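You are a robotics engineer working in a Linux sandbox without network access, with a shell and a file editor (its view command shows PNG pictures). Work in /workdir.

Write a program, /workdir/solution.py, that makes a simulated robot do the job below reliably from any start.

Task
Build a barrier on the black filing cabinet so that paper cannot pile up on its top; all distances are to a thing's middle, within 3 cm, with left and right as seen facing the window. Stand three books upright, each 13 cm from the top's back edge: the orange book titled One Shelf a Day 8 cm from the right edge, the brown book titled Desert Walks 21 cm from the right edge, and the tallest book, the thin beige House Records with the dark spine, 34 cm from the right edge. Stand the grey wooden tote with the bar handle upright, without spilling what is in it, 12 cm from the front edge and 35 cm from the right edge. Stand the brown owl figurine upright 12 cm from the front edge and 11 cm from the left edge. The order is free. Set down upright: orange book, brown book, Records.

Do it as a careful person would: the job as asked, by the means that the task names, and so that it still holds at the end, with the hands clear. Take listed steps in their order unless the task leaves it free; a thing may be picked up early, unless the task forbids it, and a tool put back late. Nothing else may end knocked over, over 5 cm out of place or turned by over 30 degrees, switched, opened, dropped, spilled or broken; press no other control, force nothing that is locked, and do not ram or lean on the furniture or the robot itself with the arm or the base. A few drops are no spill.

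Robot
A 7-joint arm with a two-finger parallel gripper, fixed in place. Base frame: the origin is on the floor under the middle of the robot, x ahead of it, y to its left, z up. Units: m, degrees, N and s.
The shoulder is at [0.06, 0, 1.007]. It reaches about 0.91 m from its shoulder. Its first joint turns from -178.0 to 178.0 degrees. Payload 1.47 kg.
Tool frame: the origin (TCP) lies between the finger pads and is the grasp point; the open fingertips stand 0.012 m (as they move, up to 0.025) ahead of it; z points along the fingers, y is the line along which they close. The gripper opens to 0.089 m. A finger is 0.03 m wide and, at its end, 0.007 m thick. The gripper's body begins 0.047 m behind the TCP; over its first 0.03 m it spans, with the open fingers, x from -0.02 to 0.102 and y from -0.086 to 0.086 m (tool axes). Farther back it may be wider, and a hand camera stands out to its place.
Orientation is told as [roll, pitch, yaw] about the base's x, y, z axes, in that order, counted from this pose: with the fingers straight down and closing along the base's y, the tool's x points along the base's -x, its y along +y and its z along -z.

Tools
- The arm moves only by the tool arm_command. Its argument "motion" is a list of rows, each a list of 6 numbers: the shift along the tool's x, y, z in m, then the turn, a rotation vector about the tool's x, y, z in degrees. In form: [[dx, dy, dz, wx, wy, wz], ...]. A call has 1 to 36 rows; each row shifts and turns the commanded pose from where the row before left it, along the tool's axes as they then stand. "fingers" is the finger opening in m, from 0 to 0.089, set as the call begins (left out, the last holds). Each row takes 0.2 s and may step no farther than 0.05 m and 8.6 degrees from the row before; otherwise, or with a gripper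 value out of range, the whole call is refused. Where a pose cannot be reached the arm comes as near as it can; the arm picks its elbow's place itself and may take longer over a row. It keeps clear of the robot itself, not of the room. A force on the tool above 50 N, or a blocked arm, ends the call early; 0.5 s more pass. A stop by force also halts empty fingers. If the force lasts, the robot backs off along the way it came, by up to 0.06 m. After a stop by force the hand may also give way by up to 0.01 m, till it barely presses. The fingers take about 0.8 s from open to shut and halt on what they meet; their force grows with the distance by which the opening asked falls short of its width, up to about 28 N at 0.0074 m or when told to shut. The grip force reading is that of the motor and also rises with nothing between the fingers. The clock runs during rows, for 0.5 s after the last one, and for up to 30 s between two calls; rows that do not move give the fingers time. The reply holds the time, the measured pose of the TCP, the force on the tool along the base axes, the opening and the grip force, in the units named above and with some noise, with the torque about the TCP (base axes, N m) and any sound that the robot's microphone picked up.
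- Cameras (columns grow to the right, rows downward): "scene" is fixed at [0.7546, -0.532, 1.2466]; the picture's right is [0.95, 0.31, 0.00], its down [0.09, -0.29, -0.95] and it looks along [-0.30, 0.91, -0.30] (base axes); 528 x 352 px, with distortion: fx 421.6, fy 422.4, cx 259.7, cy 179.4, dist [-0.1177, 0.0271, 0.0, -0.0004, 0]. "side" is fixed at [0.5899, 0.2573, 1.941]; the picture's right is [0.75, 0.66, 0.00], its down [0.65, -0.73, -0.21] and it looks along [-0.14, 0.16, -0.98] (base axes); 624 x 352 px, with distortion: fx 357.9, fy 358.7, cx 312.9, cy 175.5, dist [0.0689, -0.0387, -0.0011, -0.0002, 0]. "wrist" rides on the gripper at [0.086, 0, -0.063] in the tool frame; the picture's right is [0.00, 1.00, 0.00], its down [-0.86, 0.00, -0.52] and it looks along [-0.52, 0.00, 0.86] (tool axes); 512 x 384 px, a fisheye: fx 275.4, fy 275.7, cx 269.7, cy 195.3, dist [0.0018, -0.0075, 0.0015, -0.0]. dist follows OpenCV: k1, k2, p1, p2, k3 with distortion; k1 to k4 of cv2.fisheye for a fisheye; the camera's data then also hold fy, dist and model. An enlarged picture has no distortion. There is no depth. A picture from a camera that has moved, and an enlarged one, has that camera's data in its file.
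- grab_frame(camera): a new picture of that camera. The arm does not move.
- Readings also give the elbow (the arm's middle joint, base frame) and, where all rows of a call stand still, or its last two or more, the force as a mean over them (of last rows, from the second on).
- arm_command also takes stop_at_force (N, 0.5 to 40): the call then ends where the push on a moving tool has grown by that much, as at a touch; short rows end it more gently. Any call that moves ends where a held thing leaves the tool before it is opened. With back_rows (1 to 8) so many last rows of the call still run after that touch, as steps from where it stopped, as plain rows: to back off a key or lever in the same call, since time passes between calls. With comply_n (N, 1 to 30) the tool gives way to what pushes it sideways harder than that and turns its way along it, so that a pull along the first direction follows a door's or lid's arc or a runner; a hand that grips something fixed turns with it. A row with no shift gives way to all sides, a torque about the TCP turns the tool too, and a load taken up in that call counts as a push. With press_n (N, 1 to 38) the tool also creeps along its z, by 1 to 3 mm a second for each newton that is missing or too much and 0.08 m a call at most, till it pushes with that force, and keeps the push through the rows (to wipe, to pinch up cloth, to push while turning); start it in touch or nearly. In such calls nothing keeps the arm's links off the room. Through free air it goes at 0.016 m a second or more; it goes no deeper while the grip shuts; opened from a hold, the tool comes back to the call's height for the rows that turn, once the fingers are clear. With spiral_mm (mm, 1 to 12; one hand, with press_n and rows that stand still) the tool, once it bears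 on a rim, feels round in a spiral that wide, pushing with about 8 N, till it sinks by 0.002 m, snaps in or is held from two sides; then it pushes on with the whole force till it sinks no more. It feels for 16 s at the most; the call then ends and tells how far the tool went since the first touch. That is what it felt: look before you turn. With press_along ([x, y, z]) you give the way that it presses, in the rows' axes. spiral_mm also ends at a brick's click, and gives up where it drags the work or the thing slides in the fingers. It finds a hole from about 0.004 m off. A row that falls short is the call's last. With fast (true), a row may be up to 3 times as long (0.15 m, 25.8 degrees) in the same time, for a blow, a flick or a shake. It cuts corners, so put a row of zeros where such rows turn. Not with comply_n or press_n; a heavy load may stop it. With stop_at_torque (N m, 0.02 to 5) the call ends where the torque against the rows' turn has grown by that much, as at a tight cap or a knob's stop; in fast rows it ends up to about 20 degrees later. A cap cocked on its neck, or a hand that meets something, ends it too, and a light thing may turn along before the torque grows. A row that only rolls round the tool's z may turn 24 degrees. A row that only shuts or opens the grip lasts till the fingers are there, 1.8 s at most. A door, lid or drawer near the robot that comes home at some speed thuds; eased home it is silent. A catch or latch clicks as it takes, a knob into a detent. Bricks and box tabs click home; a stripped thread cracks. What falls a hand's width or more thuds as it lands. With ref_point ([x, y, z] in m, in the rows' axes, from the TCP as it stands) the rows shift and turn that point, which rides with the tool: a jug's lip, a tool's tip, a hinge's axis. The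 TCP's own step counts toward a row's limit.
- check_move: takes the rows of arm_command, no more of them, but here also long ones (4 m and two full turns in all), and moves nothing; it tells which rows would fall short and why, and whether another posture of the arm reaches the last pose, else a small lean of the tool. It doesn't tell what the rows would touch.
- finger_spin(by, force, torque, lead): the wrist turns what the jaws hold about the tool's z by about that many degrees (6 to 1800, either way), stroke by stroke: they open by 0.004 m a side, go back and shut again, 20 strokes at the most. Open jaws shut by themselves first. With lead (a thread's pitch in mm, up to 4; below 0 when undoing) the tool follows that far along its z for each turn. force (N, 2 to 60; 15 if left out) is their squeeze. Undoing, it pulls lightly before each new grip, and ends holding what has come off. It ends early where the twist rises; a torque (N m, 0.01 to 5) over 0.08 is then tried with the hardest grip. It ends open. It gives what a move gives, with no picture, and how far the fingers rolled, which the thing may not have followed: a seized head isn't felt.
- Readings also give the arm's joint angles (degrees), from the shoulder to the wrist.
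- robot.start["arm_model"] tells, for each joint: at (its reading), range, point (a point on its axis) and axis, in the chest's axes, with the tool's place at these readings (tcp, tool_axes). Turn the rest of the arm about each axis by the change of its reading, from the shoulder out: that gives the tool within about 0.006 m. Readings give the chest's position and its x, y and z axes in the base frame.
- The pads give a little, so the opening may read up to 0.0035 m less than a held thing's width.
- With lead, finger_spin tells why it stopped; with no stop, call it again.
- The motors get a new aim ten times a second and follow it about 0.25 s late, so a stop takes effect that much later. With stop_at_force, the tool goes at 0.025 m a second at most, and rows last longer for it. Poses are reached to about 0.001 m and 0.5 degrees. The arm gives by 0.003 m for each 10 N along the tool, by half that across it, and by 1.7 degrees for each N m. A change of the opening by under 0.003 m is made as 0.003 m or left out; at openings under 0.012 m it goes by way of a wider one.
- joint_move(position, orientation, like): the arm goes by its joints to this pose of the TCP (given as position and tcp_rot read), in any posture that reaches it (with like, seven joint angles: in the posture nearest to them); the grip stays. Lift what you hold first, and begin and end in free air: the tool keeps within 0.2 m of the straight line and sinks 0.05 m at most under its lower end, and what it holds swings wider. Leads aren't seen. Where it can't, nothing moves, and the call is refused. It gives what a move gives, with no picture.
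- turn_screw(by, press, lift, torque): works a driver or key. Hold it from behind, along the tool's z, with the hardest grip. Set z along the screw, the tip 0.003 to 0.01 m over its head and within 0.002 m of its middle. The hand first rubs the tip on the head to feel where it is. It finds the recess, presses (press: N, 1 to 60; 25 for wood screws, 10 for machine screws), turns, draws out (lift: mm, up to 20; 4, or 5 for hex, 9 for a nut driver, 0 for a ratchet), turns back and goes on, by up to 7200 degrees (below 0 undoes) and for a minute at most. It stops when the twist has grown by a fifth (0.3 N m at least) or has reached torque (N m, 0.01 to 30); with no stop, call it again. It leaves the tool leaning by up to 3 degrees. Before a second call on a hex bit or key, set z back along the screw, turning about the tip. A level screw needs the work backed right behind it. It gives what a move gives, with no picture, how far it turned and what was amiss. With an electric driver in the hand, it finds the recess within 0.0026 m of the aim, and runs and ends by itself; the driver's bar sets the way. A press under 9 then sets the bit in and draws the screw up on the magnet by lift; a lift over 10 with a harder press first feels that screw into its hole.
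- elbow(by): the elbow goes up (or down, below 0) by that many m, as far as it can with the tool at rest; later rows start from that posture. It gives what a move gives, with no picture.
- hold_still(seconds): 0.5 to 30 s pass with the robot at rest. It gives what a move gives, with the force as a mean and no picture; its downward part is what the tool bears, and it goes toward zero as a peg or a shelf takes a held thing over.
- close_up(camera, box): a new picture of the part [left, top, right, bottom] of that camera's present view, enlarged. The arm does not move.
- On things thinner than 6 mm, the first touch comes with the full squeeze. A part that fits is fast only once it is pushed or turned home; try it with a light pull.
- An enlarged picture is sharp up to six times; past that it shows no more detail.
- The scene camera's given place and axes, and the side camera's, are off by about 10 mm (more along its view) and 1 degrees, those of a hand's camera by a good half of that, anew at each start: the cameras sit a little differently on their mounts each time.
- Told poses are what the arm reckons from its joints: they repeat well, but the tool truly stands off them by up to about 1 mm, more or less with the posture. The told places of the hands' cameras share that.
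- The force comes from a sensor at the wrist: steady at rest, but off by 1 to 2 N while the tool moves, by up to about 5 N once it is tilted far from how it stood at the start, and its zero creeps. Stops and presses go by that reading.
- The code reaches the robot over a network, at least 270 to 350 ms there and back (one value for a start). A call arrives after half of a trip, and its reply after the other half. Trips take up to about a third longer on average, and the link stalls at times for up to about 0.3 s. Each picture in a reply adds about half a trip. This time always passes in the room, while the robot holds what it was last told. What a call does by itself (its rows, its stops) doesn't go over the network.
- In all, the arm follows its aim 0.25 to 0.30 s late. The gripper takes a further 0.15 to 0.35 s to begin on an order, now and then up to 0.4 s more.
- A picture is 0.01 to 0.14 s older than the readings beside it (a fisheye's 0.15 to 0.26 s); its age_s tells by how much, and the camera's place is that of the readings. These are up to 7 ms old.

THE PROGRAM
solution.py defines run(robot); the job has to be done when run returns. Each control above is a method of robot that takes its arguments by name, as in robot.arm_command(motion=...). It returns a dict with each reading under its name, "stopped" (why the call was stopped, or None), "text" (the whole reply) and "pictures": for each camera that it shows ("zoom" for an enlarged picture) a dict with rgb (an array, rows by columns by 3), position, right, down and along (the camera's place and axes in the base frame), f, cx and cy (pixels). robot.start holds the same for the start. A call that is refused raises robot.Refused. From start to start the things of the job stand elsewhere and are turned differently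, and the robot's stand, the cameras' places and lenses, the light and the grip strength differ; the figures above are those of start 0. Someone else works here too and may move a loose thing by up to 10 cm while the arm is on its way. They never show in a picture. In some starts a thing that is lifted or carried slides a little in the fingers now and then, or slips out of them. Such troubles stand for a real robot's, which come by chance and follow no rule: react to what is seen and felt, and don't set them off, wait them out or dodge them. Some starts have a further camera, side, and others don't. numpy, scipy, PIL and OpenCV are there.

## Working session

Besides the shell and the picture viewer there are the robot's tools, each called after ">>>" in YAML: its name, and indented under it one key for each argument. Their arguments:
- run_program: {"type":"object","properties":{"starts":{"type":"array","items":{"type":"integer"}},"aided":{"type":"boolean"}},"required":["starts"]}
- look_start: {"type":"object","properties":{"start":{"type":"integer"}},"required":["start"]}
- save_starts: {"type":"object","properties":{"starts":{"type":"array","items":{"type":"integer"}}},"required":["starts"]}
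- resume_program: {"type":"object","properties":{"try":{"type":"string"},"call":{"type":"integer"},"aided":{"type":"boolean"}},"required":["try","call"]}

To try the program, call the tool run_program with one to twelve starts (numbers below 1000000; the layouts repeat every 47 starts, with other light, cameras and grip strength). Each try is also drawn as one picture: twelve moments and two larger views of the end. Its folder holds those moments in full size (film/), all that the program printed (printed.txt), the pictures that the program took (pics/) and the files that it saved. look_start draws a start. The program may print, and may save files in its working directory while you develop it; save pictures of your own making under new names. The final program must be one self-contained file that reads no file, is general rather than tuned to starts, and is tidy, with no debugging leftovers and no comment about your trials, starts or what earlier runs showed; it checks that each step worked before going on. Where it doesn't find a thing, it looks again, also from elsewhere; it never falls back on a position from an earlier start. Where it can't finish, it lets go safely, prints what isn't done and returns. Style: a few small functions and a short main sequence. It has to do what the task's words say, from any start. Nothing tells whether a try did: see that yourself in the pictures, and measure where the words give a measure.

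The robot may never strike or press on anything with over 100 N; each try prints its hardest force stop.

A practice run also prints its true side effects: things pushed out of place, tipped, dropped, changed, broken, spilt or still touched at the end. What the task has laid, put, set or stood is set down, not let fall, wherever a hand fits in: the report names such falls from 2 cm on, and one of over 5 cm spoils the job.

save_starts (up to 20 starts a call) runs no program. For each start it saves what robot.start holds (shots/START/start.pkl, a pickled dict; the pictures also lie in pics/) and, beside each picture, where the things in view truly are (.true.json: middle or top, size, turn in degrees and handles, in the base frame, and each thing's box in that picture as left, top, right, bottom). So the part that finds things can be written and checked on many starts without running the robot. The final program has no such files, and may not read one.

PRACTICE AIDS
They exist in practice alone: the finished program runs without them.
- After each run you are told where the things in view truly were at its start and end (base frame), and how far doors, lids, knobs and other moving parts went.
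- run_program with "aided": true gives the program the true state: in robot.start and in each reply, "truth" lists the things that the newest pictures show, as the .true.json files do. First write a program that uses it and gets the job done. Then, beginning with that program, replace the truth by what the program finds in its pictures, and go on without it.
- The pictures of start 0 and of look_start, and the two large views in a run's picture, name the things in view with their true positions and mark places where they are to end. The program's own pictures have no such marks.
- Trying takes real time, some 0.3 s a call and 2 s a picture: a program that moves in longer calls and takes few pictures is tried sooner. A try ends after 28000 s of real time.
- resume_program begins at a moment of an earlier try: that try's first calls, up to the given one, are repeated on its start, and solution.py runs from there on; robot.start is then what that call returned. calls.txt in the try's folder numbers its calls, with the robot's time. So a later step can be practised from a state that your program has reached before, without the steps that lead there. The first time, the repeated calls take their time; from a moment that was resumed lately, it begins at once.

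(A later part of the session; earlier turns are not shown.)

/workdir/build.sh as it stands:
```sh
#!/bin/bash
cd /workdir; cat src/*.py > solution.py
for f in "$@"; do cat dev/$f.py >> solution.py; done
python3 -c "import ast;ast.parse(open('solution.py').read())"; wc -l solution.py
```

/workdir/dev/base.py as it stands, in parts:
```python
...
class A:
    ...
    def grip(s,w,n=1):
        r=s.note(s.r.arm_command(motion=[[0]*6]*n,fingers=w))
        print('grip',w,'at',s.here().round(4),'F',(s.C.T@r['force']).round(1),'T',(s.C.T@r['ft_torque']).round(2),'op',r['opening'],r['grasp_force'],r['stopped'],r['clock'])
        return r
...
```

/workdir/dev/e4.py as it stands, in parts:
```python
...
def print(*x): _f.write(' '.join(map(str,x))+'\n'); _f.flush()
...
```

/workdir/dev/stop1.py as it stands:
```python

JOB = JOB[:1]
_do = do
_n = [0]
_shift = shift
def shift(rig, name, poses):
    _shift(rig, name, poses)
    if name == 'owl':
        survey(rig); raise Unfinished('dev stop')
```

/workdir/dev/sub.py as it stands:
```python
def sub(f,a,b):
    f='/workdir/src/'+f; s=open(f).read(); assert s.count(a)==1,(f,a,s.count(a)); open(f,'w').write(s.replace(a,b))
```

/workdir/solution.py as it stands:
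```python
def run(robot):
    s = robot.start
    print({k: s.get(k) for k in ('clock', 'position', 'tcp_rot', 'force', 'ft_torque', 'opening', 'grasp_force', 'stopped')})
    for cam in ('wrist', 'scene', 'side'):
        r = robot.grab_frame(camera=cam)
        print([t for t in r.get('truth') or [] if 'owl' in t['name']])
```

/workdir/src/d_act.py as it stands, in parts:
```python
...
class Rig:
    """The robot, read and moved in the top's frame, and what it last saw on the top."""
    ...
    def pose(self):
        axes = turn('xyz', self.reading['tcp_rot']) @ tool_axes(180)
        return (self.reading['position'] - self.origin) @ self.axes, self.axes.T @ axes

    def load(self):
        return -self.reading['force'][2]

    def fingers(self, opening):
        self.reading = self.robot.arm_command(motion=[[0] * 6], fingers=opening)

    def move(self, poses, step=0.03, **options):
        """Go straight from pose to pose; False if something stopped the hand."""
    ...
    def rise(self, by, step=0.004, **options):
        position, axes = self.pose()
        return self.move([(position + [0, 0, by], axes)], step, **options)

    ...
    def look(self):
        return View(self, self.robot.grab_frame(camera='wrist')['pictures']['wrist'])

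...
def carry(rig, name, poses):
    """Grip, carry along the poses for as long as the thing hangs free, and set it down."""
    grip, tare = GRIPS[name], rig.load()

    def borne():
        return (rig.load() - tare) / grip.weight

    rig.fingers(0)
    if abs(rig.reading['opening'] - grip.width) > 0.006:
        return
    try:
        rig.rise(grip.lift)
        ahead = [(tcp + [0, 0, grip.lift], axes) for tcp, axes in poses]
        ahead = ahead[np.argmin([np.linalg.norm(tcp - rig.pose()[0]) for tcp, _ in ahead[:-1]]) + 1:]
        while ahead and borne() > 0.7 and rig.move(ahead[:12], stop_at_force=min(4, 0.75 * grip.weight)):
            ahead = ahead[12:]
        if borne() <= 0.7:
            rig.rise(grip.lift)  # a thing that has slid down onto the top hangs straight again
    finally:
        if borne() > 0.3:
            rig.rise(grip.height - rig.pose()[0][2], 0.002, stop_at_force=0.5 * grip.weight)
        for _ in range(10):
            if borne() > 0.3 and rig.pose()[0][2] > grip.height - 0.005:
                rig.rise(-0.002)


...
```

>>> resume_program:
  try: "017_start944"
  call: 62
  aided: true

```text
start 944: the program ran to its end; ended at 159 s after 3 calls; force stops 0; side effects: owl is still touched; picture: runs/019_start944/film.png
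truly, at the start (base frame, m): hardback book middle [0.448, 0.513, 0.904], turned -45.0 degrees; filing cabinet top top [0.413, 0.421, 0.78], turned -45.0 degrees; hardback book middle [0.427, 0.538, 0.902], turned -45.0 degrees; record book middle [0.321, 0.658, 0.932], turned -45.0 degrees; wooden tote middle [0.214, 0.441, 0.955], turned -53.0 degrees; owl figurine middle [0.534, 0.131, 0.831], turned -126.0 degrees; hang tag middle [0.294, 0.335, 1.08], turned to 0.0 degrees (shut -80.0, open 80.0); glass float ball middle [0.198, 0.497, 0.837], turned -15.0 degrees; wooden ball middle [0.263, 0.41, 0.837], turned -15.0 degrees; hardback book middle [0.356, 0.61, 0.903], turned -45.0 degrees; hardback book middle [0.375, 0.59, 0.903], turned -45.0 degrees
truly, at the end (base frame, m): hardback book middle [0.448, 0.513, 0.904], turned -45.0 degrees; hardback book middle [0.427, 0.538, 0.902], turned -45.0 degrees; record book middle [0.321, 0.658, 0.932], turned -45.0 degrees; wooden tote middle [0.57, 0.3, 0.955], turned -43.0 degrees; owl figurine middle [0.109, 0.489, 0.831], turned -124.0 degrees; hardback book middle [0.356, 0.61, 0.903], turned -45.0 degrees; hardback book middle [0.375, 0.59, 0.903], turned -45.0 degrees; granite wedge middle [0.268, 0.729, 0.794], turned -45.0 degrees; glass float ball middle [0.5, 0.394, 0.837], turned -13.0 degrees; upper file drawer middle [0.361, 0.368, 0.547], slid to -0.0 (shut 0.0, open 0.36); wooden ball middle [0.532, 0.306, 0.837], turned -174.0 degrees
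truly, parts that move: hang tag turns from -80 (shut) to 80 (open) degrees: 0 at the start, -0.6 to 1.5 on the way, 1.1 at the end; upper file drawer slides from 0 (shut) to 360 (open) mm: 0 at the start, 0 to 0 on the way, -0 at the end
{'clock': 157.5, 'position': [0.1246, 0.4881, 0.8519], 'tcp_rot': [-0.1, 19.8, 179.6], 'force': [-0.1, -0.5, 0.7], 'ft_torque': [0.07, 0.03, 0.03], 'opening': 0.0605, 'grasp_force': 0.0, 'stopped': "stopped in row 7: the force on the tool changed by as much as was asked; the commanded pose now lies on the row's line, as far along as the tool got"}
[{'name': 'owl figurine', 'centre': [0.109, 0.489, 0.831], 'size': [0.06, 0.06, 0.102], 'yaw': -124.0, 'tilt': 0, 'foot_top_z': [0.78, 0.882]}]
[{'name': 'owl figurine', 'centre': [0.109, 0.489, 0.831], 'size': [0.06, 0.06, 0.102], 'yaw': -124.0, 'tilt': 0, 'foot_top_z': [0.78, 0.882]}]
[{'name': 'owl figurine', 'centre': [0.109, 0.489, 0.831], 'size': [0.06, 0.06, 0.102], 'yaw': -124.0, 'tilt': 0, 'foot_top_z': [0.78, 0.882]}]
```

>>> resume_program:
  try: "017_start944"
  call: 63
  aided: true

```text
start 944: the program ran to its end; ended at 162 s after 3 calls; force stops 0; side effects: owl is still touched; picture: runs/020_start944/film.png
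truly, at the start (base frame, m): hardback book middle [0.448, 0.513, 0.904], turned -45.0 degrees; filing cabinet top top [0.413, 0.421, 0.78], turned -45.0 degrees; hardback book middle [0.427, 0.538, 0.902], turned -45.0 degrees; record book middle [0.321, 0.658, 0.932], turned -45.0 degrees; wooden tote middle [0.214, 0.441, 0.955], turned -53.0 degrees; owl figurine middle [0.534, 0.131, 0.831], turned -126.0 degrees; hang tag middle [0.294, 0.335, 1.08], turned to 0.0 degrees (shut -80.0, open 80.0); glass float ball middle [0.198, 0.497, 0.837], turned -15.0 degrees; wooden ball middle [0.263, 0.41, 0.837], turned -15.0 degrees; hardback book middle [0.356, 0.61, 0.903], turned -45.0 degrees; hardback book middle [0.375, 0.59, 0.903], turned -45.0 degrees
truly, at the end (base frame, m): hardback book middle [0.448, 0.513, 0.904], turned -45.0 degrees; filing cabinet top top [0.413, 0.421, 0.78], turned -45.0 degrees; hardback book middle [0.427, 0.538, 0.902], turned -45.0 degrees; record book middle [0.321, 0.658, 0.932], turned -45.0 degrees; wooden tote middle [0.57, 0.3, 0.955], turned -43.0 degrees; owl figurine middle [0.111, 0.529, 0.858], turned -126.0 degrees; hardback book middle [0.356, 0.61, 0.903], turned -45.0 degrees; hardback book middle [0.375, 0.59, 0.903], turned -45.0 degrees; granite wedge middle [0.268, 0.729, 0.794], turned -45.0 degrees; glass float ball middle [0.5, 0.394, 0.837], turned -13.0 degrees; card case middle [-0.043, 0.917, 0.779], turned -73.0 degrees; upper file drawer middle [0.361, 0.368, 0.547], slid to 0.0 (shut 0.0, open 0.36); computer mouse middle [-0.242, 0.775, 0.796], turned -61.0 degrees
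truly, parts that move: hang tag turns from -80 (shut) to 80 (open) degrees: 0 at the start, 0 to 0 on the way, 0 at the end; upper file drawer slides from 0 (shut) to 360 (open) mm: 0 at the start, 0 to 0 on the way, 0 at the end
{'clock': 160.6, 'position': [0.1119, 0.528, 0.8654], 'tcp_rot': [-0.1, 20.2, 179.6], 'force': [-0.1, -0.4, -2.1], 'ft_torque': [0.06, 0.03, 0.02], 'opening': 0.0601, 'grasp_force': 23.9, 'stopped': None}
[{'name': 'owl figurine', 'centre': [0.111, 0.529, 0.858], 'size': [0.06, 0.06, 0.102], 'yaw': -126.0, 'tilt': 0, 'foot_top_z': [0.807, 0.909]}]
[{'name': 'owl figurine', 'centre': [0.111, 0.529, 0.858], 'size': [0.06, 0.06, 0.102], 'yaw': -126.0, 'tilt': 0, 'foot_top_z': [0.807, 0.909]}]
[{'name': 'owl figurine', 'centre': [0.111, 0.529, 0.858], 'size': [0.06, 0.06, 0.102], 'yaw': -126.0, 'tilt': 0, 'foot_top_z': [0.807, 0.909]}]
```

>>> resume_program:
  try: "017_start944"
  call: 65
  aided: true

```text
start 944: the program ran to its end; ended at 167 s after 3 calls; force stops 0; side effects: owl is still touched; picture: runs/021_start944/film.png
truly, at the start (base frame, m): hardback book middle [0.448, 0.513, 0.904], turned -45.0 degrees; filing cabinet top top [0.413, 0.421, 0.78], turned -45.0 degrees; hardback book middle [0.427, 0.538, 0.902], turned -45.0 degrees; record book middle [0.321, 0.658, 0.932], turned -45.0 degrees; wooden tote middle [0.214, 0.441, 0.955], turned -53.0 degrees; owl figurine middle [0.534, 0.131, 0.831], turned -126.0 degrees; hang tag middle [0.294, 0.335, 1.08], turned to 0.0 degrees (shut -80.0, open 80.0); glass float ball middle [0.198, 0.497, 0.837], turned -15.0 degrees; wooden ball middle [0.263, 0.41, 0.837], turned -15.0 degrees; hardback book middle [0.356, 0.61, 0.903], turned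 -45.0 degrees; hardback book middle [0.375, 0.59, 0.903], turned -45.0 degrees
truly, at the end (base frame, m): hardback book middle [0.448, 0.513, 0.904], turned -45.0 degrees; hardback book middle [0.427, 0.538, 0.902], turned -45.0 degrees; record book middle [0.321, 0.658, 0.932], turned -45.0 degrees; wooden tote middle [0.57, 0.3, 0.955], turned -43.0 degrees; owl figurine middle [0.111, 0.529, 0.831], turned -126.0 degrees; hardback book middle [0.356, 0.61, 0.903], turned -45.0 degrees; hardback book middle [0.375, 0.59, 0.903], turned -45.0 degrees; granite wedge middle [0.268, 0.729, 0.794], turned -45.0 degrees; glass float ball middle [0.5, 0.394, 0.837], turned -13.0 degrees; upper file drawer middle [0.361, 0.368, 0.547], slid to -0.0 (shut 0.0, open 0.36); card case middle [-0.043, 0.917, 0.779], turned -73.0 degrees; computer mouse middle [-0.242, 0.775, 0.796], turned -61.0 degrees
truly, parts that move: hang tag turns from -80 (shut) to 80 (open) degrees: 0 at the start, 0 to 0 on the way, 0 at the end; upper file drawer slides from 0 (shut) to 360 (open) mm: 0 at the start, 0 to 0 on the way, -0 at the end
{'clock': 165.9, 'position': [0.1125, 0.5288, 0.8383], 'tcp_rot': [-0.2, 20.2, 179.6], 'force': [0.0, -1.2, 2.4], 'ft_torque': [0.07, 0.05, 0.03], 'opening': 0.0601, 'grasp_force': 23.9, 'stopped': None}
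[{'name': 'owl figurine', 'centre': [0.111, 0.529, 0.831], 'size': [0.06, 0.06, 0.102], 'yaw': -126.0, 'tilt': 0, 'foot_top_z': [0.78, 0.882]}]
[{'name': 'owl figurine', 'centre': [0.111, 0.529, 0.831], 'size': [0.06, 0.06, 0.102], 'yaw': -126.0, 'tilt': 0, 'foot_top_z': [0.78, 0.882]}]
[{'name': 'owl figurine', 'centre': [0.111, 0.529, 0.831], 'size': [0.06, 0.06, 0.102], 'yaw': -126.0, 'tilt': 0, 'foot_top_z': [0.78, 0.882]}]
```

```bash
cd /workdir && cat > dev/p62.py <<'E'

def run(robot):
    s = robot.start
    print({k: s.get(k) for k in ('clock', 'position', 'tcp_rot', 'force', 'opening', 'grasp_force')})
    rig = Rig(robot)
    def show(tag):
        r = rig.reading
        print(tag, r['clock'], r['position'], r['force'], r['opening'], r['grasp_force'], (r['stopped'] or '')[:40], [(t['centre'], t['tilt']) for t in r.get('truth') or [] if 'owl' in t['name']])
    rig.rise(0.014); show('rise')
    rig.rise(0.058 - rig.pose()[0][2], 0.002, stop_at_force=1.5); show('down')
    rig.rise(-0.002); show('down2')
    rig.fingers(WIDE); show('open')
    rig.look()
E
./build.sh p62
```

```text
602 solution.py
```

>>> resume_program:
  try: "017_start944"
  call: 62
  aided: true

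```text
start 944: the program ran to its end; ended at 165 s after 5 calls; force stops 0; side effects: none; picture: runs/022_start944/film.png
truly, at the start (base frame, m): hardback book middle [0.448, 0.513, 0.904], turned -45.0 degrees; filing cabinet top top [0.413, 0.421, 0.78], turned -45.0 degrees; hardback book middle [0.427, 0.538, 0.902], turned -45.0 degrees; record book middle [0.321, 0.658, 0.932], turned -45.0 degrees; wooden tote middle [0.214, 0.441, 0.955], turned -53.0 degrees; owl figurine middle [0.534, 0.131, 0.831], turned -126.0 degrees; hang tag middle [0.294, 0.335, 1.08], turned to 0.0 degrees (shut -80.0, open 80.0); glass float ball middle [0.198, 0.497, 0.837], turned -15.0 degrees; wooden ball middle [0.263, 0.41, 0.837], turned -15.0 degrees; hardback book middle [0.356, 0.61, 0.903], turned -45.0 degrees; hardback book middle [0.375, 0.59, 0.903], turned -45.0 degrees
truly, at the end (base frame, m): hardback book middle [0.448, 0.513, 0.904], turned -45.0 degrees; filing cabinet top top [0.413, 0.421, 0.78], turned -45.0 degrees; hardback book middle [0.427, 0.538, 0.902], turned -45.0 degrees; record book middle [0.321, 0.658, 0.932], turned -45.0 degrees; wooden tote middle [0.57, 0.3, 0.955], turned -43.0 degrees; owl figurine middle [0.081, 0.491, 0.831], turned -109.0 degrees; hardback book middle [0.356, 0.61, 0.903], turned -45.0 degrees; hardback book middle [0.375, 0.59, 0.903], turned -45.0 degrees; granite wedge middle [0.268, 0.729, 0.794], turned -45.0 degrees; glass float ball middle [0.5, 0.394, 0.837], turned -13.0 degrees; upper file drawer middle [0.361, 0.368, 0.547], slid to 0.0 (shut 0.0, open 0.36)
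truly, parts that move: hang tag turns from -80 (shut) to 80 (open) degrees: 0 at the start, 0 to 0 on the way, 0 at the end; upper file drawer slides from 0 (shut) to 360 (open) mm: 0 at the start, 0 to 0 on the way, 0 at the end
{'clock': 157.6, 'position': [0.122, 0.4902, 0.8513], 'tcp_rot': [-0.1, 20.2, 179.6], 'force': [-0.4, -0.4, 0.7], 'opening': 0.0601, 'grasp_force': 0.0}
rise 159.4 [0.1226, 0.49, 0.8667] [0.9, 0.0, 1.6] 0.0 18.2 stopped in row 4: the held thing left th [([0.082, 0.491, 0.831], 0)]
down 160.8 [0.123, 0.49, 0.8655] [0.4, -0.5, 0.9] 0.0 17.9 stopped in row 3: the force on the tool  [([0.082, 0.491, 0.831], 0)]
down2 161.8 [0.1235, 0.4904, 0.8639] [1.1, -0.1, 1.8] 0.0 17.9  [([0.082, 0.491, 0.831], 0)]
open 164.2 [0.1223, 0.4899, 0.8639] [-0.1, -0.4, 0.8] 0.0883 0.1  [([0.081, 0.491, 0.831], 0)]
```

```bash
cd /workdir && python3 - <<'E'
import glob,pickle,numpy as np,os
n=0
for f in sorted(glob.glob('runs/*/out.txt')):
    if f[5:8]<'011': continue
    L=open(f).read().split('\n')
    name=None
    for i,l in enumerate(L):
        if l.startswith('LASTLOOK'): name=l.split()[1]
        p=l.split()
        if len(p)>3 and p[1]=='arm' and "'stop'" in l and "'stop': 8" not in l and "'stop': 2}" not in l and 'fing' not in l:
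            st=float(l.split("'stop': ")[1].split('}')[0])
            if st in (4,2.25) and 'stopped' in l:
                a=l.split(']')
                nx=[x for x in L[i+1:i+5] if ' arm ' in x][0].split(']')
                print(f[5:17],name,p[0],'F',a[1][3:],'|',' '.join(a[3].split()[:2]),'->',nx[1][3:],' '.join(nx[3].split()[:2]), 'LEFT' if 'left' in l else '')
E
```

```text
011_start11/ brown 180 F [-0.3  0.   0.3 | 0.0288 0.1 -> [-0.1  0.5 -6.  0.0281 27.9 
011_start11/ brown 203 F [-0.1  0.5  0.  | 0.0288 0.1 -> [-0.1  0.2 -6.3 0.0281 27.8 
011_start7/o tote 26 F [ 1.4  0.6 -8.1 | 0.0221 23.5 -> [ -0.8  -0.1 -13.5 0.0221 23.7 
011_start7/o tote 55 F [  0.    0.6 -10.2 | 0.0221 23.3 -> [ -0.8  -0.1 -12.1 0.0221 24.1 
011_start7/o tote 117 F [ -0.6   0.1 -12.2 | 0.0221 23.8 -> [ -0.8  -0.4 -12.3 0.0221 23.3 
013_start156 tote 47 F [ -0.4   0.3 -14.  | 0.0219 27.9 -> [  0.7  -0.1 -11.7 0.0219 27.6 
013_start156 tote 68 F [  0.5   0.1 -10.1 | 0.0219 28.1 -> [ -0.6   0.3 -12.8 0.0219 27.6 
013_start156 owl 124 F [-0.6  0.3  0.4 | 0.0603 0.0 -> [-0.2  0.1 -3.  0.0573 27.2 
013_start156 tote 174 F [ 0.3 -1.  -9.1 | 0.0219 27.7 -> [ -0.1  -0.4 -10.9 0.0219 28.3 
013_start156 brown 251 F [ 0.5 -0.4  0.8 | 0.0288 0.1 -> [-0.4  0.1 -5.5 0.0279 27.5 
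013_start54/ tote 85 F [  0.2  -0.1 -11.2 | 0.0221 23.2 -> [ 0.7 -0.4 -9.  0.0221 22.9 
013_start54/ brown 170 F [-0.9 -0.6  0.1 | 0.0288 0.1 -> [-1.1 -0.1 -6.1 0.028 22.9 
015_start601 tote 100 F [  0.3  -0.8 -12.7 | 0.0219 27.8 -> [  0.8  -0.6 -11.4 0.0219 28.7 
015_start601 tote 123 F [ -0.7  -0.1 -12.8 | 0.0219 28.3 -> [  0.1   0.1 -12.9 0.0219 28.0 
015_start612 tote 26 F [  0.1   0.4 -13.7 | 0.0216 24.9 -> [  0.1  -0.  -12.2 0.0216 24.8 
015_start612 tote 96 F [ -0.1  -0.4 -12.5 | 0.0216 24.9 -> [  0.    0.  -13.1 0.0216 25.0 
015_start623 tote 29 F [  0.4  -0.2 -12.3 | 0.022 28.0 -> [  1.1  -1.1 -10.4 0.022 27.9 
015_start623 tote 81 F [  0.4  -0.9 -11.2 | 0.022 27.8 -> [  0.6  -0.5 -11.1 0.022 27.9 
015_start623 tote 109 F [  0.4  -1.3 -12.  | 0.022 28.1 -> [  0.3  -1.3 -13.1 0.022 28.6 
015_start623 orange 162 F [ 0.5 -1.3  1.  | 0.0352 0.1 -> [ 0.8 -2.3  3.9 0.034 27.8 
015_start623 record 227 F [ 0.6 -0.9  0.7 | 0.0216 0.1 -> [ 0.3 -1.1 -7.8 0.0208 27.8 
015_start623 record 252 F [ 0.1 -0.8 -7.4 | 0.0208 28.2 -> [ 0.4 -0.4 -5.6 0.0208 27.8 
015_start634 owl 56 F [ 0.  -0.3 -0.4 | 0.0597 0.1 -> [-0.1 -0.2 -3.1 0.0559 27.3 
015_start634 orange 131 F [-0.4 -0.2 -0.2 | 0.0352 0.1 -> [-0.1 -0.  -7.6 0.034 27.7 
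015_start634 record 205 F [-0.   0.3 -8.3 | 0.0207 28.1 -> [ 0.4  0.6 -5.8 0.0207 28.1 
015_start645 tote 77 F [  0.4  -0.4 -12.4 | 0.022 25.9 -> [  0.4  -0.4 -11.1 0.022 25.8 
015_start645 tote 103 F [ -0.2  -0.2 -12.2 | 0.022 26.3 -> [ -0.1  -0.3 -12.5 0.022 25.6 
015_start656 orange 133 F [ 0.8 -0.2 -7.9 | 0.034 28.0 -> [ 0.4 -0.1 -5.7 0.034 28.3 
015_start656 record 205 F [ 0.8 -0.1  0.  | 0.0221 0.2 -> [ 0.4 -0.1 -8.8 0.0207 27.6 
015_start667 tote 49 F [  0.4  -0.2 -11.1 | 0.0221 27.8 -> [ -0.4  -0.1 -12.  0.0221 27.8 
015_start667 owl 99 F [-0.3  0.3  0.1 | 0.0595 0.6 -> [-0.3  0.3  0.  0.0541 27.7 
015_start667 tote 141 F [ -0.   -0.3 -12.6 | 0.0221 27.5 -> [  0.5  -0.1 -11.  0.0221 28.0 
015_start667 tote 168 F [ -0.1   0.2 -13.8 | 0.0216 28.2 -> [ -0.2  -0.1 -13.8 0.0216 28.0 
015_start667 brown 243 F [ 0.7 -0.3  0.4 | 0.0291 0.7 -> [-0.2  0.1 -6.2 0.028 27.9 
015_start667 brown 267 F [ 0.4 -0.1  0.1 | 0.0291 0.1 -> [-0.  -0.1 -6.2 0.028 27.9 
016_start612 owl 52 F [-0.1  0.1 -0.4 | 0.0595 0.0 -> [ 0.4 -0.1 -3.2 0.0564 24.3 
016_start700 tote 67 F [-2.   1.4  1.  | 0.0228 0.0 -> [-2.7  1.1 -4.5 0.0219 24.0 
016_start700 tote 87 F [ -1.1   1.2 -10.  | 0.0219 24.0 -> [ -2.1   1.6 -12.4 0.0219 24.0 
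016_start700 owl 137 F [ 0.6 -0.9 -0.2 | 0.0591 0.1 -> [ 0.3 -1.1 -3.5 0.0564 24.1 
016_start700 tote 185 F [ -0.8   2.4 -10.8 | 0.0219 24.1 -> [-0.6  2.1 -9.9 0.0219 24.0 
016_start700 tote 309 F [ -0.1   0.4 -13.3 | 0.0216 23.8 -> [  0.4   0.4 -13.4 0.0216 23.9 
016_start711 tote 143 F [ -0.4  -0.3 -12.2 | 0.022 27.3 -> [ -0.8  -0.1 -12.3 0.022 26.9 
016_start711 brown 270 F [0.4 0.1 0.4 | 0.0292 0.1 -> [-0.1 -0.3 -6.1 0.0281 27.2 
016_start711 brown 293 F [-0.  -0.3  0.  | 0.0288 0.0 -> [ 0.1 -0.2 -6.3 0.0281 26.5 
016_start711 record 338 F [ 0.1 -0.2  0.7 | 0.022 0.1 -> [ 0.4 -0.5 -8.6 0.0209 27.1 
016_start722 tote 76 F [  0.6   1.1 -11.9 | 0.022 28.1 -> [  0.1  -0.1 -11.5 0.022 28.2 
016_start744 tote 175 F [  0.1  -0.1 -13.8 | 0.0217 28.2 -> [ -0.4  -0.1 -13.1 0.0217 28.3 
016_start91/ tote 100 F [ 1.1 -1.1 -8.9 | 0.0221 28.3 -> [ -0.1   0.1 -14.7 0.0221 28.2 
016_start91/ tote 122 F [ -0.4  -0.1 -12.3 | 0.0221 28.1 -> [  1.1  -0.8 -10.3 0.0221 28.2 
016_start91/ brown 242 F [-0.1 -0.3 -0.2 | 0.0288 0.2 -> [ 0.1 -0.6 -6.1 0.0281 27.8 
016_start91/ tote 311 F [ -0.4  -0.1 -14.4 | 0.0216 27.7 -> [ -0.1  -0.2 -13.  0.0216 28.4 
```

```bash
cd /workdir && python3 - <<'E'
import sys; sys.path.insert(0,'dev')
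from sub import sub
sub('d_act.py',"""        return (rig.load() - tare) / grip.weight
""","""        return (rig.load() - tare) / grip.weight if rig.reading['grasp_force'] > 5 else 0
""")
sub('d_act.py',"""        if borne() <= 0.7:
            rig.rise(grip.lift)  # a thing that has slid down onto the top hangs straight again
""","""        # A thing that has slid onto the top is lifted to hang straight; the round owl would be squeezed out.
        if borne() <= 0.7 and name != 'owl':
            rig.rise(grip.lift)
""")
E
cat > dev/p62.py <<'E'

_run = run
def run(robot):
    s = robot.start
    print({k: s.get(k) for k in ('clock', 'position', 'tcp_rot', 'force', 'opening', 'grasp_force')})
    rig = Rig(robot)
    def show(tag):
        r = rig.reading
        print(tag, r['clock'], r['position'], r['force'], r['opening'], r['grasp_force'], (r['stopped'] or '')[:40], [(t['centre'], t['tilt']) for t in r.get('truth') or [] if 'owl' in t['name']])
    show('start')
    rig.fingers(WIDE); show('open')
    p, a = rig.pose()
    rig.move([(p - 0.09 * a[:, 2], a)], 0.015); show('back')
E
./build.sh p62
```

```text
603 solution.py
```

>>> resume_program:
  try: "017_start944"
  call: 62
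  aided: true

```text
start 944: the program ran to its end; ended at 163 s after 2 calls; force stops 0; side effects: none; picture: runs/023_start944/film.png
truly, at the start (base frame, m): hardback book middle [0.448, 0.513, 0.904], turned -45.0 degrees; filing cabinet top top [0.413, 0.421, 0.78], turned -45.0 degrees; hardback book middle [0.427, 0.538, 0.902], turned -45.0 degrees; record book middle [0.321, 0.658, 0.932], turned -45.0 degrees; wooden tote middle [0.214, 0.441, 0.955], turned -53.0 degrees; owl figurine middle [0.534, 0.131, 0.831], turned -126.0 degrees; hang tag middle [0.294, 0.335, 1.08], turned to 0.0 degrees (shut -80.0, open 80.0); glass float ball middle [0.198, 0.497, 0.837], turned -15.0 degrees; wooden ball middle [0.263, 0.41, 0.837], turned -15.0 degrees; hardback book middle [0.356, 0.61, 0.903], turned -45.0 degrees; hardback book middle [0.375, 0.59, 0.903], turned -45.0 degrees
truly, at the end (base frame, m): hardback book middle [0.448, 0.513, 0.904], turned -45.0 degrees; filing cabinet top top [0.413, 0.421, 0.78], turned -45.0 degrees; hardback book middle [0.427, 0.538, 0.902], turned -45.0 degrees; record book middle [0.321, 0.658, 0.932], turned -45.0 degrees; wooden tote middle [0.57, 0.3, 0.955], turned -43.0 degrees; owl figurine middle [0.111, 0.528, 0.831], turned -125.0 degrees; hardback book middle [0.356, 0.61, 0.903], turned -45.0 degrees; hardback book middle [0.375, 0.59, 0.903], turned -45.0 degrees; granite wedge middle [0.268, 0.729, 0.794], turned -45.0 degrees; computer mouse middle [-0.242, 0.775, 0.796], turned -61.0 degrees; card case middle [-0.043, 0.917, 0.779], turned -73.0 degrees
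truly, parts that move: hang tag turns from -80 (shut) to 80 (open) degrees: 0 at the start, 0 to 0 on the way, 0 at the end; upper file drawer slides from 0 (shut) to 360 (open) mm: 0 at the start, 0 to 0 on the way, -0 at the end
{'clock': 159.0, 'position': [0.1118, 0.5284, 0.8517], 'tcp_rot': [-0.1, 20.2, 179.6], 'force': [-0.2, -0.5, -2.1], 'opening': 0.0601, 'grasp_force': 23.9}
start 159.0 [0.1118, 0.5284, 0.8517] [-0.2, -0.5, -2.1] 0.0601 23.9  [([0.111, 0.529, 0.844], 0)]
open 160.6 [0.1118, 0.5285, 0.8516] [-0.1, -0.4, 0.9] 0.0887 0.0  [([0.111, 0.528, 0.831], 0)]
back 162.7 [0.0813, 0.5286, 0.9368] [-0.1, -0.3, 0.9] 0.0887 0.2  [([0.111, 0.528, 0.831], 0)]
```

```bash
cd /workdir && printf '\nJOB = JOB[:1]\n' > dev/stop1.py && ./build.sh hook stop1
```

```text
651 solution.py
```

>>> run_program:
  starts: [634,612,944,667]
  aided: true

```text
start 634: the program ran to its end; ended at 178 s after 75 calls; force stops 0; side effects: none; picture: runs/024_start634/film.png
truly, at the start (base frame, m): hardback book middle [0.377, 0.513, 0.904], turned -45.0 degrees; filing cabinet top top [0.343, 0.421, 0.78], turned -45.0 degrees; hardback book middle [0.356, 0.538, 0.902], turned -45.0 degrees; record book middle [0.251, 0.658, 0.932], turned -45.0 degrees; wooden tote middle [0.143, 0.441, 0.955], turned -53.0 degrees; owl figurine middle [0.411, 0.135, 0.831], turned -154.0 degrees; hang tag middle [0.223, 0.335, 1.08], turned to 0.0 degrees (shut -80.0, open 80.0)
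truly, at the end (base frame, m): hardback book middle [0.377, 0.513, 0.904], turned -45.0 degrees; filing cabinet top top [0.343, 0.421, 0.78], turned -45.0 degrees; hardback book middle [0.356, 0.538, 0.902], turned -45.0 degrees; record book middle [0.251, 0.658, 0.932], turned -45.0 degrees; wooden tote middle [0.493, 0.296, 0.955], turned -43.0 degrees; owl figurine middle [0.044, 0.533, 0.831], turned -154.0 degrees; hang tag middle [0.591, 0.207, 1.08], turned to 0.4 degrees (shut -80.0, open 80.0)
truly, parts that move: hang tag turns from -80 (shut) to 80 (open) degrees: 0 at the start, -0.5 to 0.7 on the way, 0.4 at the end; upper file drawer slides from 0 (shut) to 360 (open) mm: 0 at the start, 0 to 0 on the way, 0 at the end
The barrier stands.

start 612: the program ran to its end; ended at 251 s after 107 calls; force stops 0; side effects: none; picture: runs/024_start612/film.png
truly, at the start (base frame, m): hardback book middle [0.412, 0.478, 0.904], turned -45.0 degrees; filing cabinet top top [0.378, 0.386, 0.78], turned -45.0 degrees; hardback book middle [0.392, 0.503, 0.902], turned -45.0 degrees; record book middle [0.286, 0.623, 0.932], turned -45.0 degrees; wooden tote middle [0.179, 0.405, 0.955], turned -53.0 degrees; owl figurine middle [0.438, 0.046, 0.831], turned 32.0 degrees; hang tag middle [0.258, 0.3, 1.08], turned to 0.0 degrees (shut -80.0, open 80.0); glass float ball middle [0.162, 0.461, 0.837], turned -15.0 degrees; wooden ball middle [0.228, 0.374, 0.837], turned -15.0 degrees; hardback book middle [0.321, 0.575, 0.903], turned -45.0 degrees; hardback book middle [0.339, 0.555, 0.903], turned -45.0 degrees
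truly, at the end (base frame, m): hardback book middle [0.412, 0.478, 0.904], turned -45.0 degrees; filing cabinet top top [0.378, 0.386, 0.78], turned -45.0 degrees; hardback book middle [0.392, 0.503, 0.902], turned -45.0 degrees; record book middle [0.286, 0.623, 0.932], turned -45.0 degrees; wooden tote middle [0.527, 0.269, 0.955], turned -47.0 degrees; owl figurine middle [0.074, 0.487, 0.831], turned 35.0 degrees; hang tag middle [0.618, 0.174, 1.08], turned to 0.9 degrees (shut -80.0, open 80.0)
truly, parts that move: hang tag turns from -80 (shut) to 80 (open) degrees: 0 at the start, -0.5 to 1.3 on the way, 0.9 at the end; upper file drawer slides from 0 (shut) to 360 (open) mm: 0 at the start, 0 to 0 on the way, 0 at the end
The barrier stands.

start 944: the program ran to its end; ended at 401 s after 181 calls; force stops 0; side effects: none; picture: runs/024_start944/film.png
truly, at the start (base frame, m): hardback book middle [0.448, 0.513, 0.904], turned -45.0 degrees; filing cabinet top top [0.413, 0.421, 0.78], turned -45.0 degrees; hardback book middle [0.427, 0.538, 0.902], turned -45.0 degrees; record book middle [0.321, 0.658, 0.932], turned -45.0 degrees; wooden tote middle [0.214, 0.441, 0.955], turned -53.0 degrees; owl figurine middle [0.534, 0.131, 0.831], turned -126.0 degrees; hang tag middle [0.294, 0.335, 1.08], turned to 0.0 degrees (shut -80.0, open 80.0); glass float ball middle [0.198, 0.497, 0.837], turned -15.0 degrees; wooden ball middle [0.263, 0.41, 0.837], turned -15.0 degrees; hardback book middle [0.356, 0.61, 0.903], turned -45.0 degrees; hardback book middle [0.375, 0.59, 0.903], turned -45.0 degrees
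truly, at the end (base frame, m): hardback book middle [0.448, 0.513, 0.904], turned -45.0 degrees; filing cabinet top top [0.413, 0.421, 0.78], turned -45.0 degrees; hardback book middle [0.427, 0.538, 0.902], turned -45.0 degrees; record book middle [0.321, 0.658, 0.932], turned -45.0 degrees; wooden tote middle [0.59, 0.278, 0.955], turned -46.0 degrees; owl figurine middle [0.118, 0.527, 0.831], turned -128.0 degrees; hang tag middle [0.682, 0.184, 1.08], turned to 0.0 degrees (shut -80.0, open 80.0)
truly, parts that move: hang tag turns from -80 (shut) to 80 (open) degrees: 0 at the start, -0.3 to 1.1 on the way, 0 at the end; upper file drawer slides from 0 (shut) to 360 (open) mm: 0 at the start, 0 to 0 on the way, 0 at the end; mouse wheel turns from 0 (shut) to 360 (open) degrees: 0 at the start, 0 to 0 on the way, 0 at the end
The barrier stands.

start 667: the program ran to its end; ended at 412 s after 176 calls; force stops 0; side effects: none; picture: runs/024_start667/film.png
truly, at the start (base frame, m): hardback book middle [0.412, 0.549, 0.904], turned -45.0 degrees; filing cabinet top top [0.378, 0.456, 0.78], turned -45.0 degrees; hardback book middle [0.392, 0.574, 0.902], turned -45.0 degrees; record book middle [0.286, 0.694, 0.932], turned -45.0 degrees; wooden tote middle [0.179, 0.476, 0.955], turned -53.0 degrees; owl figurine middle [0.369, 0.272, 0.831], turned 118.0 degrees; hang tag middle [0.258, 0.371, 1.08], turned to 0.0 degrees (shut -80.0, open 80.0); wooden ball middle [0.228, 0.445, 0.837], turned -15.0 degrees; glass float ball middle [0.162, 0.532, 0.837], turned -15.0 degrees; hardback book middle [0.339, 0.626, 0.903], turned -45.0 degrees; hardback book middle [0.321, 0.645, 0.903], turned -45.0 degrees
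truly, at the end (base frame, m): hardback book middle [0.412, 0.549, 0.904], turned -45.0 degrees; filing cabinet top top [0.378, 0.456, 0.78], turned -45.0 degrees; hardback book middle [0.392, 0.574, 0.902], turned -45.0 degrees; record book middle [0.286, 0.694, 0.932], turned -45.0 degrees; wooden tote middle [0.549, 0.309, 0.955], turned -43.0 degrees; owl figurine middle [0.081, 0.558, 0.831], turned 127.0 degrees; hang tag middle [0.646, 0.219, 1.08], turned to 0.7 degrees (shut -80.0, open 80.0)
truly, parts that move: hang tag turns from -80 (shut) to 80 (open) degrees: 0 at the start, -0.6 to 0.9 on the way, 0.7 at the end; upper file drawer slides from 0 (shut) to 360 (open) mm: 0 at the start, 0 to 0 on the way, 0 at the end
The barrier stands.
```

```bash
cd /workdir && for s in 634 612 944 667; do echo == $s; grep -A5 -E "'stop': 2.25.*stopped" runs/024_start$s/out.txt | cut -c1-170; grep -E "^PLAN|LASTLOOK" runs/024_start$s/out.txt | cut -c1-110; done
```

```text
== 634
PLAN owl [-0.285 -0.135  0.   ] None 1.2s
PLAN tote [0.2  0.02 0.  ] (38, array([0.198, 0.016, 0.335]), 'yaw', -8, 2, 'tilt', 0) 4.0s
LASTLOOK tote True 0.46 0.47 [-54.   4.   0.]
PLAN owl [-0.285 -0.135  0.   ] (55, array([-0.287, -0.134,  0.058]), 'yaw', 135, 135, 'tilt', 0) 0.9s
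LASTLOOK owl True 0.48 0.48 [ 2. -2.  0.]
== 612
PLAN owl [-0.285 -0.135  0.   ] None 1.8s
PLAN tote [0.2  0.02 0.  ] (40, array([0.199, 0.017, 0.335]), 'yaw', -8, 2, 'tilt', 0) 1.9s
LASTLOOK tote True 0.44 0.44 [-52.   6.  -1.]
PLAN tote [0.2  0.02 0.  ] (27, array([0.2  , 0.021, 0.335]), 'yaw', 8, -2, 'tilt', 0) 3.1s
LASTLOOK tote True 0.44 0.44 [-6. -4.  0.]
PLAN owl [-0.285 -0.135  0.   ] (58, array([-0.283, -0.139,  0.058]), 'yaw', 135, 135, 'tilt', 0) 0.9s
LASTLOOK owl False 0.08 0.27 [60.  8.  0.]
PLAN owl [-0.285 -0.135  0.   ] (64, array([-0.28 , -0.137,  0.058]), 'yaw', 135, 135, 'tilt', 0) 1.1s
LASTLOOK owl True 0.45 0.45 [ 4. -6.  0.]
== 944
132 arm 12 {'stop': 2.25} [-151 -152   74] F [-0.4 -0.4  0.2] T [-0.02  0.04  0.01] 0.0605 0.8  299.6 w419 stopped in row 9: the force on the tool changed by as much a 
133 arm 1 {'fing': 0.089} [-151 -152   72] F [ 0.1  0.1 -0.2] T [0.01 0.04 0.02] 0.0887 0.0  301.3 w421  
134 arm 6  [-129 -174  157] F [-0.   0.4 -0.1] T [0.01 0.04 0.04] 0.0887 0.1  303.3 w423  
135 arm 11 {'fing': 0.089} [-128 -173  469] F [-0.   0.3 -0.7] T [0.02 0.06 0.03] 0.0887 0.1  306.4 w425  
136 joi 0  [-260 -120  520] F [ 0.3  0.1 -0.3] T [0.01 0.08 0.04] 0.0887 0.1 [71 -4  8 78  4 75 -6] 308.2 w427  
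138 joi 0  [ -89 -120  550] F [ 0.1 -0.1  0.9] T [-0.04  0.06  0.01] 0.0887 0.1 [ 64  -5  12  70 -26  98  54] 311.1 w430  
--
150 arm 12 {'stop': 2.25} [-228 -160   72] F [ 0.2  0.1 -0.2] T [0.01 0.05 0.03] 0.0605 0.1  338.7 w465 stopped in row 10: the force on the tool changed by as much  
151 arm 1 {'fing': 0.089} [-228 -160   72] F [ 0.1  0.1 -0.4] T [-0.    0.04  0.02] 0.0887 0.0  340.4 w467  
152 arm 7  [-206 -182  157] F [-0.3  0.4 -1.1] T [0.04 0.05 0.04] 0.0887 0.1  342.6 w468  
153 arm 11 {'fing': 0.089} [-191 -204  470] F [ 0.4  0.9 -0.6] T [-0.04  0.07  0.08] 0.0887 0.0  345.8 w471  
154 joi 0  [-261 -120  519] F [ 0.1  0.4 -0.9] T [0.01 0.08 0.05] 0.0887 0.0 [67 -4 12 78  4 76 -6] 347.6 w472  
156 joi 0  [ -90 -120  550] F [-0.1 -0.1  0.7] T [-0.04  0.02  0.  ] 0.0887 0.1 [ 60  -5  16  70 -26  98  54] 350.2 w476  
PLAN owl [-0.285 -0.135  0.   ] None 1.5s
PLAN tote [0.2  0.02 0.  ] (39, array([0.195, 0.024, 0.335]), 'yaw', -8, 2, 'tilt', 28) 7.1s
LASTLOOK tote True 0.45 0.45 [-26.   2.   0.]
PLAN tote [0.2  0.02 0.  ] (22, array([0.201, 0.022, 0.335]), 'yaw', 24, -1, 'tilt', 28) 3.1s
LASTLOOK tote True 0.34 0.34 [-8. -6.  0.]
PLAN tote [0.2  0.02 0.  ] (4, array([0.203, 0.021, 0.335]), 'yaw', -1, -1, 'tilt', 28) 2.4s
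LASTLOOK tote True 0.35 0.35 [-2.  0.  0.]
PLAN tote [0.2  0.02 0.  ] (6, array([0.197, 0.022, 0.335]), 'yaw', 0, 0, 'tilt', 28) 2.2s
LASTLOOK tote True 0.33 0.34 [-14.   0.  -1.]
PLAN owl [-0.285 -0.135  0.   ] (59, array([-0.289, -0.132,  0.058]), 'yaw', 135, 135, 'tilt', 20) 0.7s
LASTLOOK owl True 0.53 0.53 [0. 0. 0.]
PLAN owl [-0.285 -0.135  0.   ] (15, array([-0.284, -0.14 ,  0.058]), 'yaw', 135, 135, 'tilt', 20) 0.7s
LASTLOOK owl True 0.60 0.60 [2. 0. 0.]
PLAN owl [-0.285 -0.135  0.   ] (7, array([-0.285, -0.134,  0.058]), 'yaw', 135, 135, 'tilt', 20) 1.3s
LASTLOOK owl True 0.58 0.58 [ 4. -2.  0.]
== 667
142 arm 12 {'stop': 2.25} [ 143 -177   72] F [-0.4  0.2  0.1] T [-0.06 -0.06 -0.01] 0.0595 0.0  328.3 w434 stopped in row 8: the force on the tool changed by as much a 
143 arm 1 {'fing': 0.089} [ 143 -177   72] F [-0.2 -0.1  0. ] T [-0.01 -0.02 -0.02] 0.0888 0.0  330.4 w437  
144 arm 7  [ 165 -199  156] F [-0.1  0.5  0.3] T [-0.11 -0.02  0.  ] 0.0888 0.1  332.7 w439  
145 arm 11 {'fing': 0.089} [ 164 -199  470] F [-0.2  0.1  0.5] T [-0.09 -0.05 -0.02] 0.0888 0.0  335.8 w441  
146 joi 0  [-258 -119  520] F [-0.4  0.2  0.3] T [-0.08 -0.05 -0.01] 0.0888 0.1 [79  2  6 72  0 76  0] 339.0 w444  
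148 joi 0  [ -90 -120  550] F [-0.1  0.3  0.4] T [-0.08  0.01 -0.01] 0.0888 0.1 [ 78   2   7  61 -30 104  60] 342.5 w447  
PLAN owl [-0.285 -0.135  0.   ] None 1.0s
PLAN tote [0.2  0.02 0.  ] None 3.5s
PLAN owl [ 0.335 -0.205  0.   ] (22, array([ 0.335, -0.207,  0.058]), 'yaw', 0, 0, 'tilt', 20) 1.2s
LASTLOOK owl True 0.33 0.34 [-12.  -2.   0.]
PLAN tote [0.2  0.02 0.  ] (40, array([0.196, 0.016, 0.335]), 'yaw', -8, 2, 'tilt', 15) 3.1s
LASTLOOK tote True 0.46 0.46 [ 0. -2.  0.]
PLAN tote [0.2  0.02 0.  ] (38, array([0.2  , 0.018, 0.335]), 'yaw', -2, 3, 'tilt', 28) 1.7s
LASTLOOK tote True 0.41 0.41 [-6. -2. -1.]
PLAN tote [0.2  0.02 0.  ] (10, array([0.198, 0.02 , 0.335]), 'yaw', 28, 3, 'tilt', 28) 2.1s
LASTLOOK tote True 0.36 0.36 [ 2. -2.  0.]
PLAN tote [0.2  0.02 0.  ] (6, array([0.202, 0.016, 0.335]), 'yaw', 27, 2, 'tilt', 28) 2.6s
LASTLOOK tote True 0.37 0.37 [ 0. -2.  0.]
PLAN owl [-0.285 -0.135  0.   ] (63, array([-0.285, -0.137,  0.058]), 'yaw', 135, 135, 'tilt', 20) 0.7s
LASTLOOK owl True 0.49 0.49 [0. 0. 0.]
PLAN owl [-0.285 -0.135  0.   ] (43, array([-0.28 , -0.137,  0.058]), 'yaw', 135, 135, 'tilt', 20) 1.2s
LASTLOOK owl True 0.58 0.58 [0. 2. 0.]
```

```bash
cd /workdir && python3 - <<'E'
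import re
for s in (951,957,953):
    L=[l.split() for l in open(f'runs/017_start{s}/calls.txt')]
    t=''.join({'arm_command':'a','joint_move':'j','grab_frame':'g'}[l[3]] for l in L if len(l)>3 and l[3] in('arm_command','joint_move','grab_frame'))
    print(s,re.sub(r'(jg)+',lambda m:' S%d '%(len(m[0])//2),re.sub('a+',lambda m:'[%d]'%len(m[0]),t)))
E
./build.sh hook
```

```text
951 [1] S7 [1]g S1 j[1]g[20] S4 j[1]g[11] S4 j[1]g[11] S4 j[1]g[15] S4 j[1]g[11] S4 j[1]g[18] S4 j[1]g[10] S4 j[1]g[12] S4 j[1]g[1] S4 j[1]g[11] S4 j[1]g[16] S4 j[1]g[12] S4 j[1]g[1] S4 j[1]g[1] S4 j[1]g[9] S4 j[1]g[18] S4 j[1]g[11] S4 j[1]g[18] S4 j[1]g[14] S4 j[1]g[11] S4 j[1]g[14] S4 j[1]g[14] S4 j[1]g[17] S4 j[1]g[12] S4 j[1]g[15] S4 j[1]g[15] S4 
957 [1] S7 [1]g S1 j[1]g[14] S4 j[1]g[13] S4 j[1]g[13] S4 j[1]g[13] S4 j[1]g[15] S4 j[1]g[11] S4 j[1]g[13] S4 j[1]g[11] S4 j[1]g[13] S4 j[1]g[15] S4 j[1]g[11] S4 j[1]g[11] S4 j[1]g[14] S4 
953 [1] S9 j[1]g[10] S4 j[1]g[16] S4 j[1]g[12] S4 j[1]g[17] S4 j[1]g[14] S4 j[1]g[9] S4 j[1]g[17] S4 j[1]g[11] S4 j[1]g[15] S4 j[1]g[11] S4 j[1]g[13] S4 j[1]g[14] S4 j[1]g[13] S4 
649 solution.py
```

View /workdir/runs/017_start951/film.png

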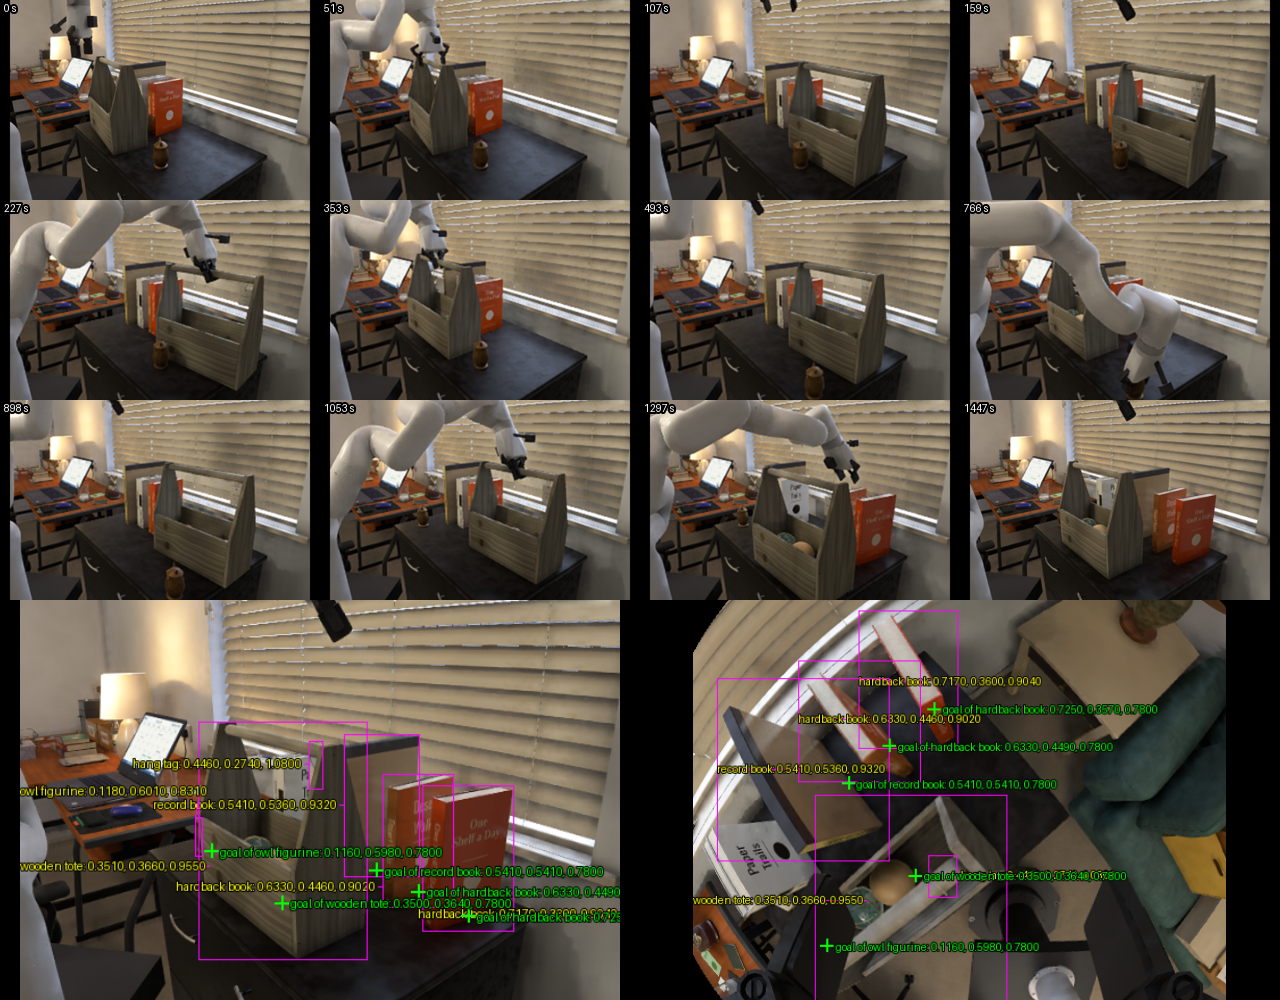

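>>> run_program:
  starts: [951]
  aided: true

```text
start 951: the program ran to its end; ended at 997 s after 423 calls; force stops 0; side effects: none; picture: runs/025_start951/film.png
truly, at the start (base frame, m): hardback book middle [0.448, 0.584, 0.904], turned -45.0 degrees; filing cabinet top top [0.413, 0.492, 0.78], turned -45.0 degrees; hardback book middle [0.427, 0.609, 0.902], turned -45.0 degrees; record book middle [0.321, 0.729, 0.932], turned -45.0 degrees; wooden tote middle [0.214, 0.511, 0.955], turned -53.0 degrees; owl figurine middle [0.454, 0.27, 0.831], turned -77.0 degrees; hang tag middle [0.294, 0.406, 1.08], turned to 0.0 degrees (shut -80.0, open 80.0); wooden ball middle [0.263, 0.48, 0.837], turned -15.0 degrees; glass float ball middle [0.198, 0.567, 0.837], turned -15.0 degrees
truly, at the end (base frame, m): hardback book middle [0.718, 0.356, 0.904], turned -55.0 degrees; filing cabinet top top [0.413, 0.492, 0.78], turned -45.0 degrees; hardback book middle [0.632, 0.447, 0.902], turned -45.0 degrees; record book middle [0.541, 0.539, 0.932], turned -44.0 degrees; wooden tote middle [0.352, 0.368, 0.955], turned -44.0 degrees; owl figurine middle [0.123, 0.596, 0.831], turned -73.0 degrees; hang tag middle [0.447, 0.276, 1.08], turned to 0.9 degrees (shut -80.0, open 80.0)
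truly, parts that move: hang tag turns from -80 (shut) to 80 (open) degrees: 0 at the start, -0.6 to 1.6 on the way, 0.9 at the end; upper file drawer slides from 0 (shut) to 360 (open) mm: 0 at the start, 0 to 0 on the way, 0 at the end; fourth blind slat turns from 0 (shut) to 85 (open) degrees: 0 at the start, 0 to 0 on the way, 0 at the end; fifth blind slat turns from 0 (shut) to 85 (open) degrees: 0 at the start, 0 to 0 on the way, 0 at the end; third blind slat turns from 0 (shut) to 85 (open) degrees: 0 at the start, 0 to 0 on the way, 0 at the end; sixth blind slat turns from 0 (shut) to 85 (open) degrees: 0 at the start, 0 to 0 on the way, 0 at the end; second blind slat turns from 0 (shut) to 85 (open) degrees: 0 at the start, 0 to 0 on the way, 0 at the end; first blind slat turns from 0 (shut) to 85 (open) degrees: 0 at the start, 0 to 0 on the way, 0 at the end
The barrier stands.
```

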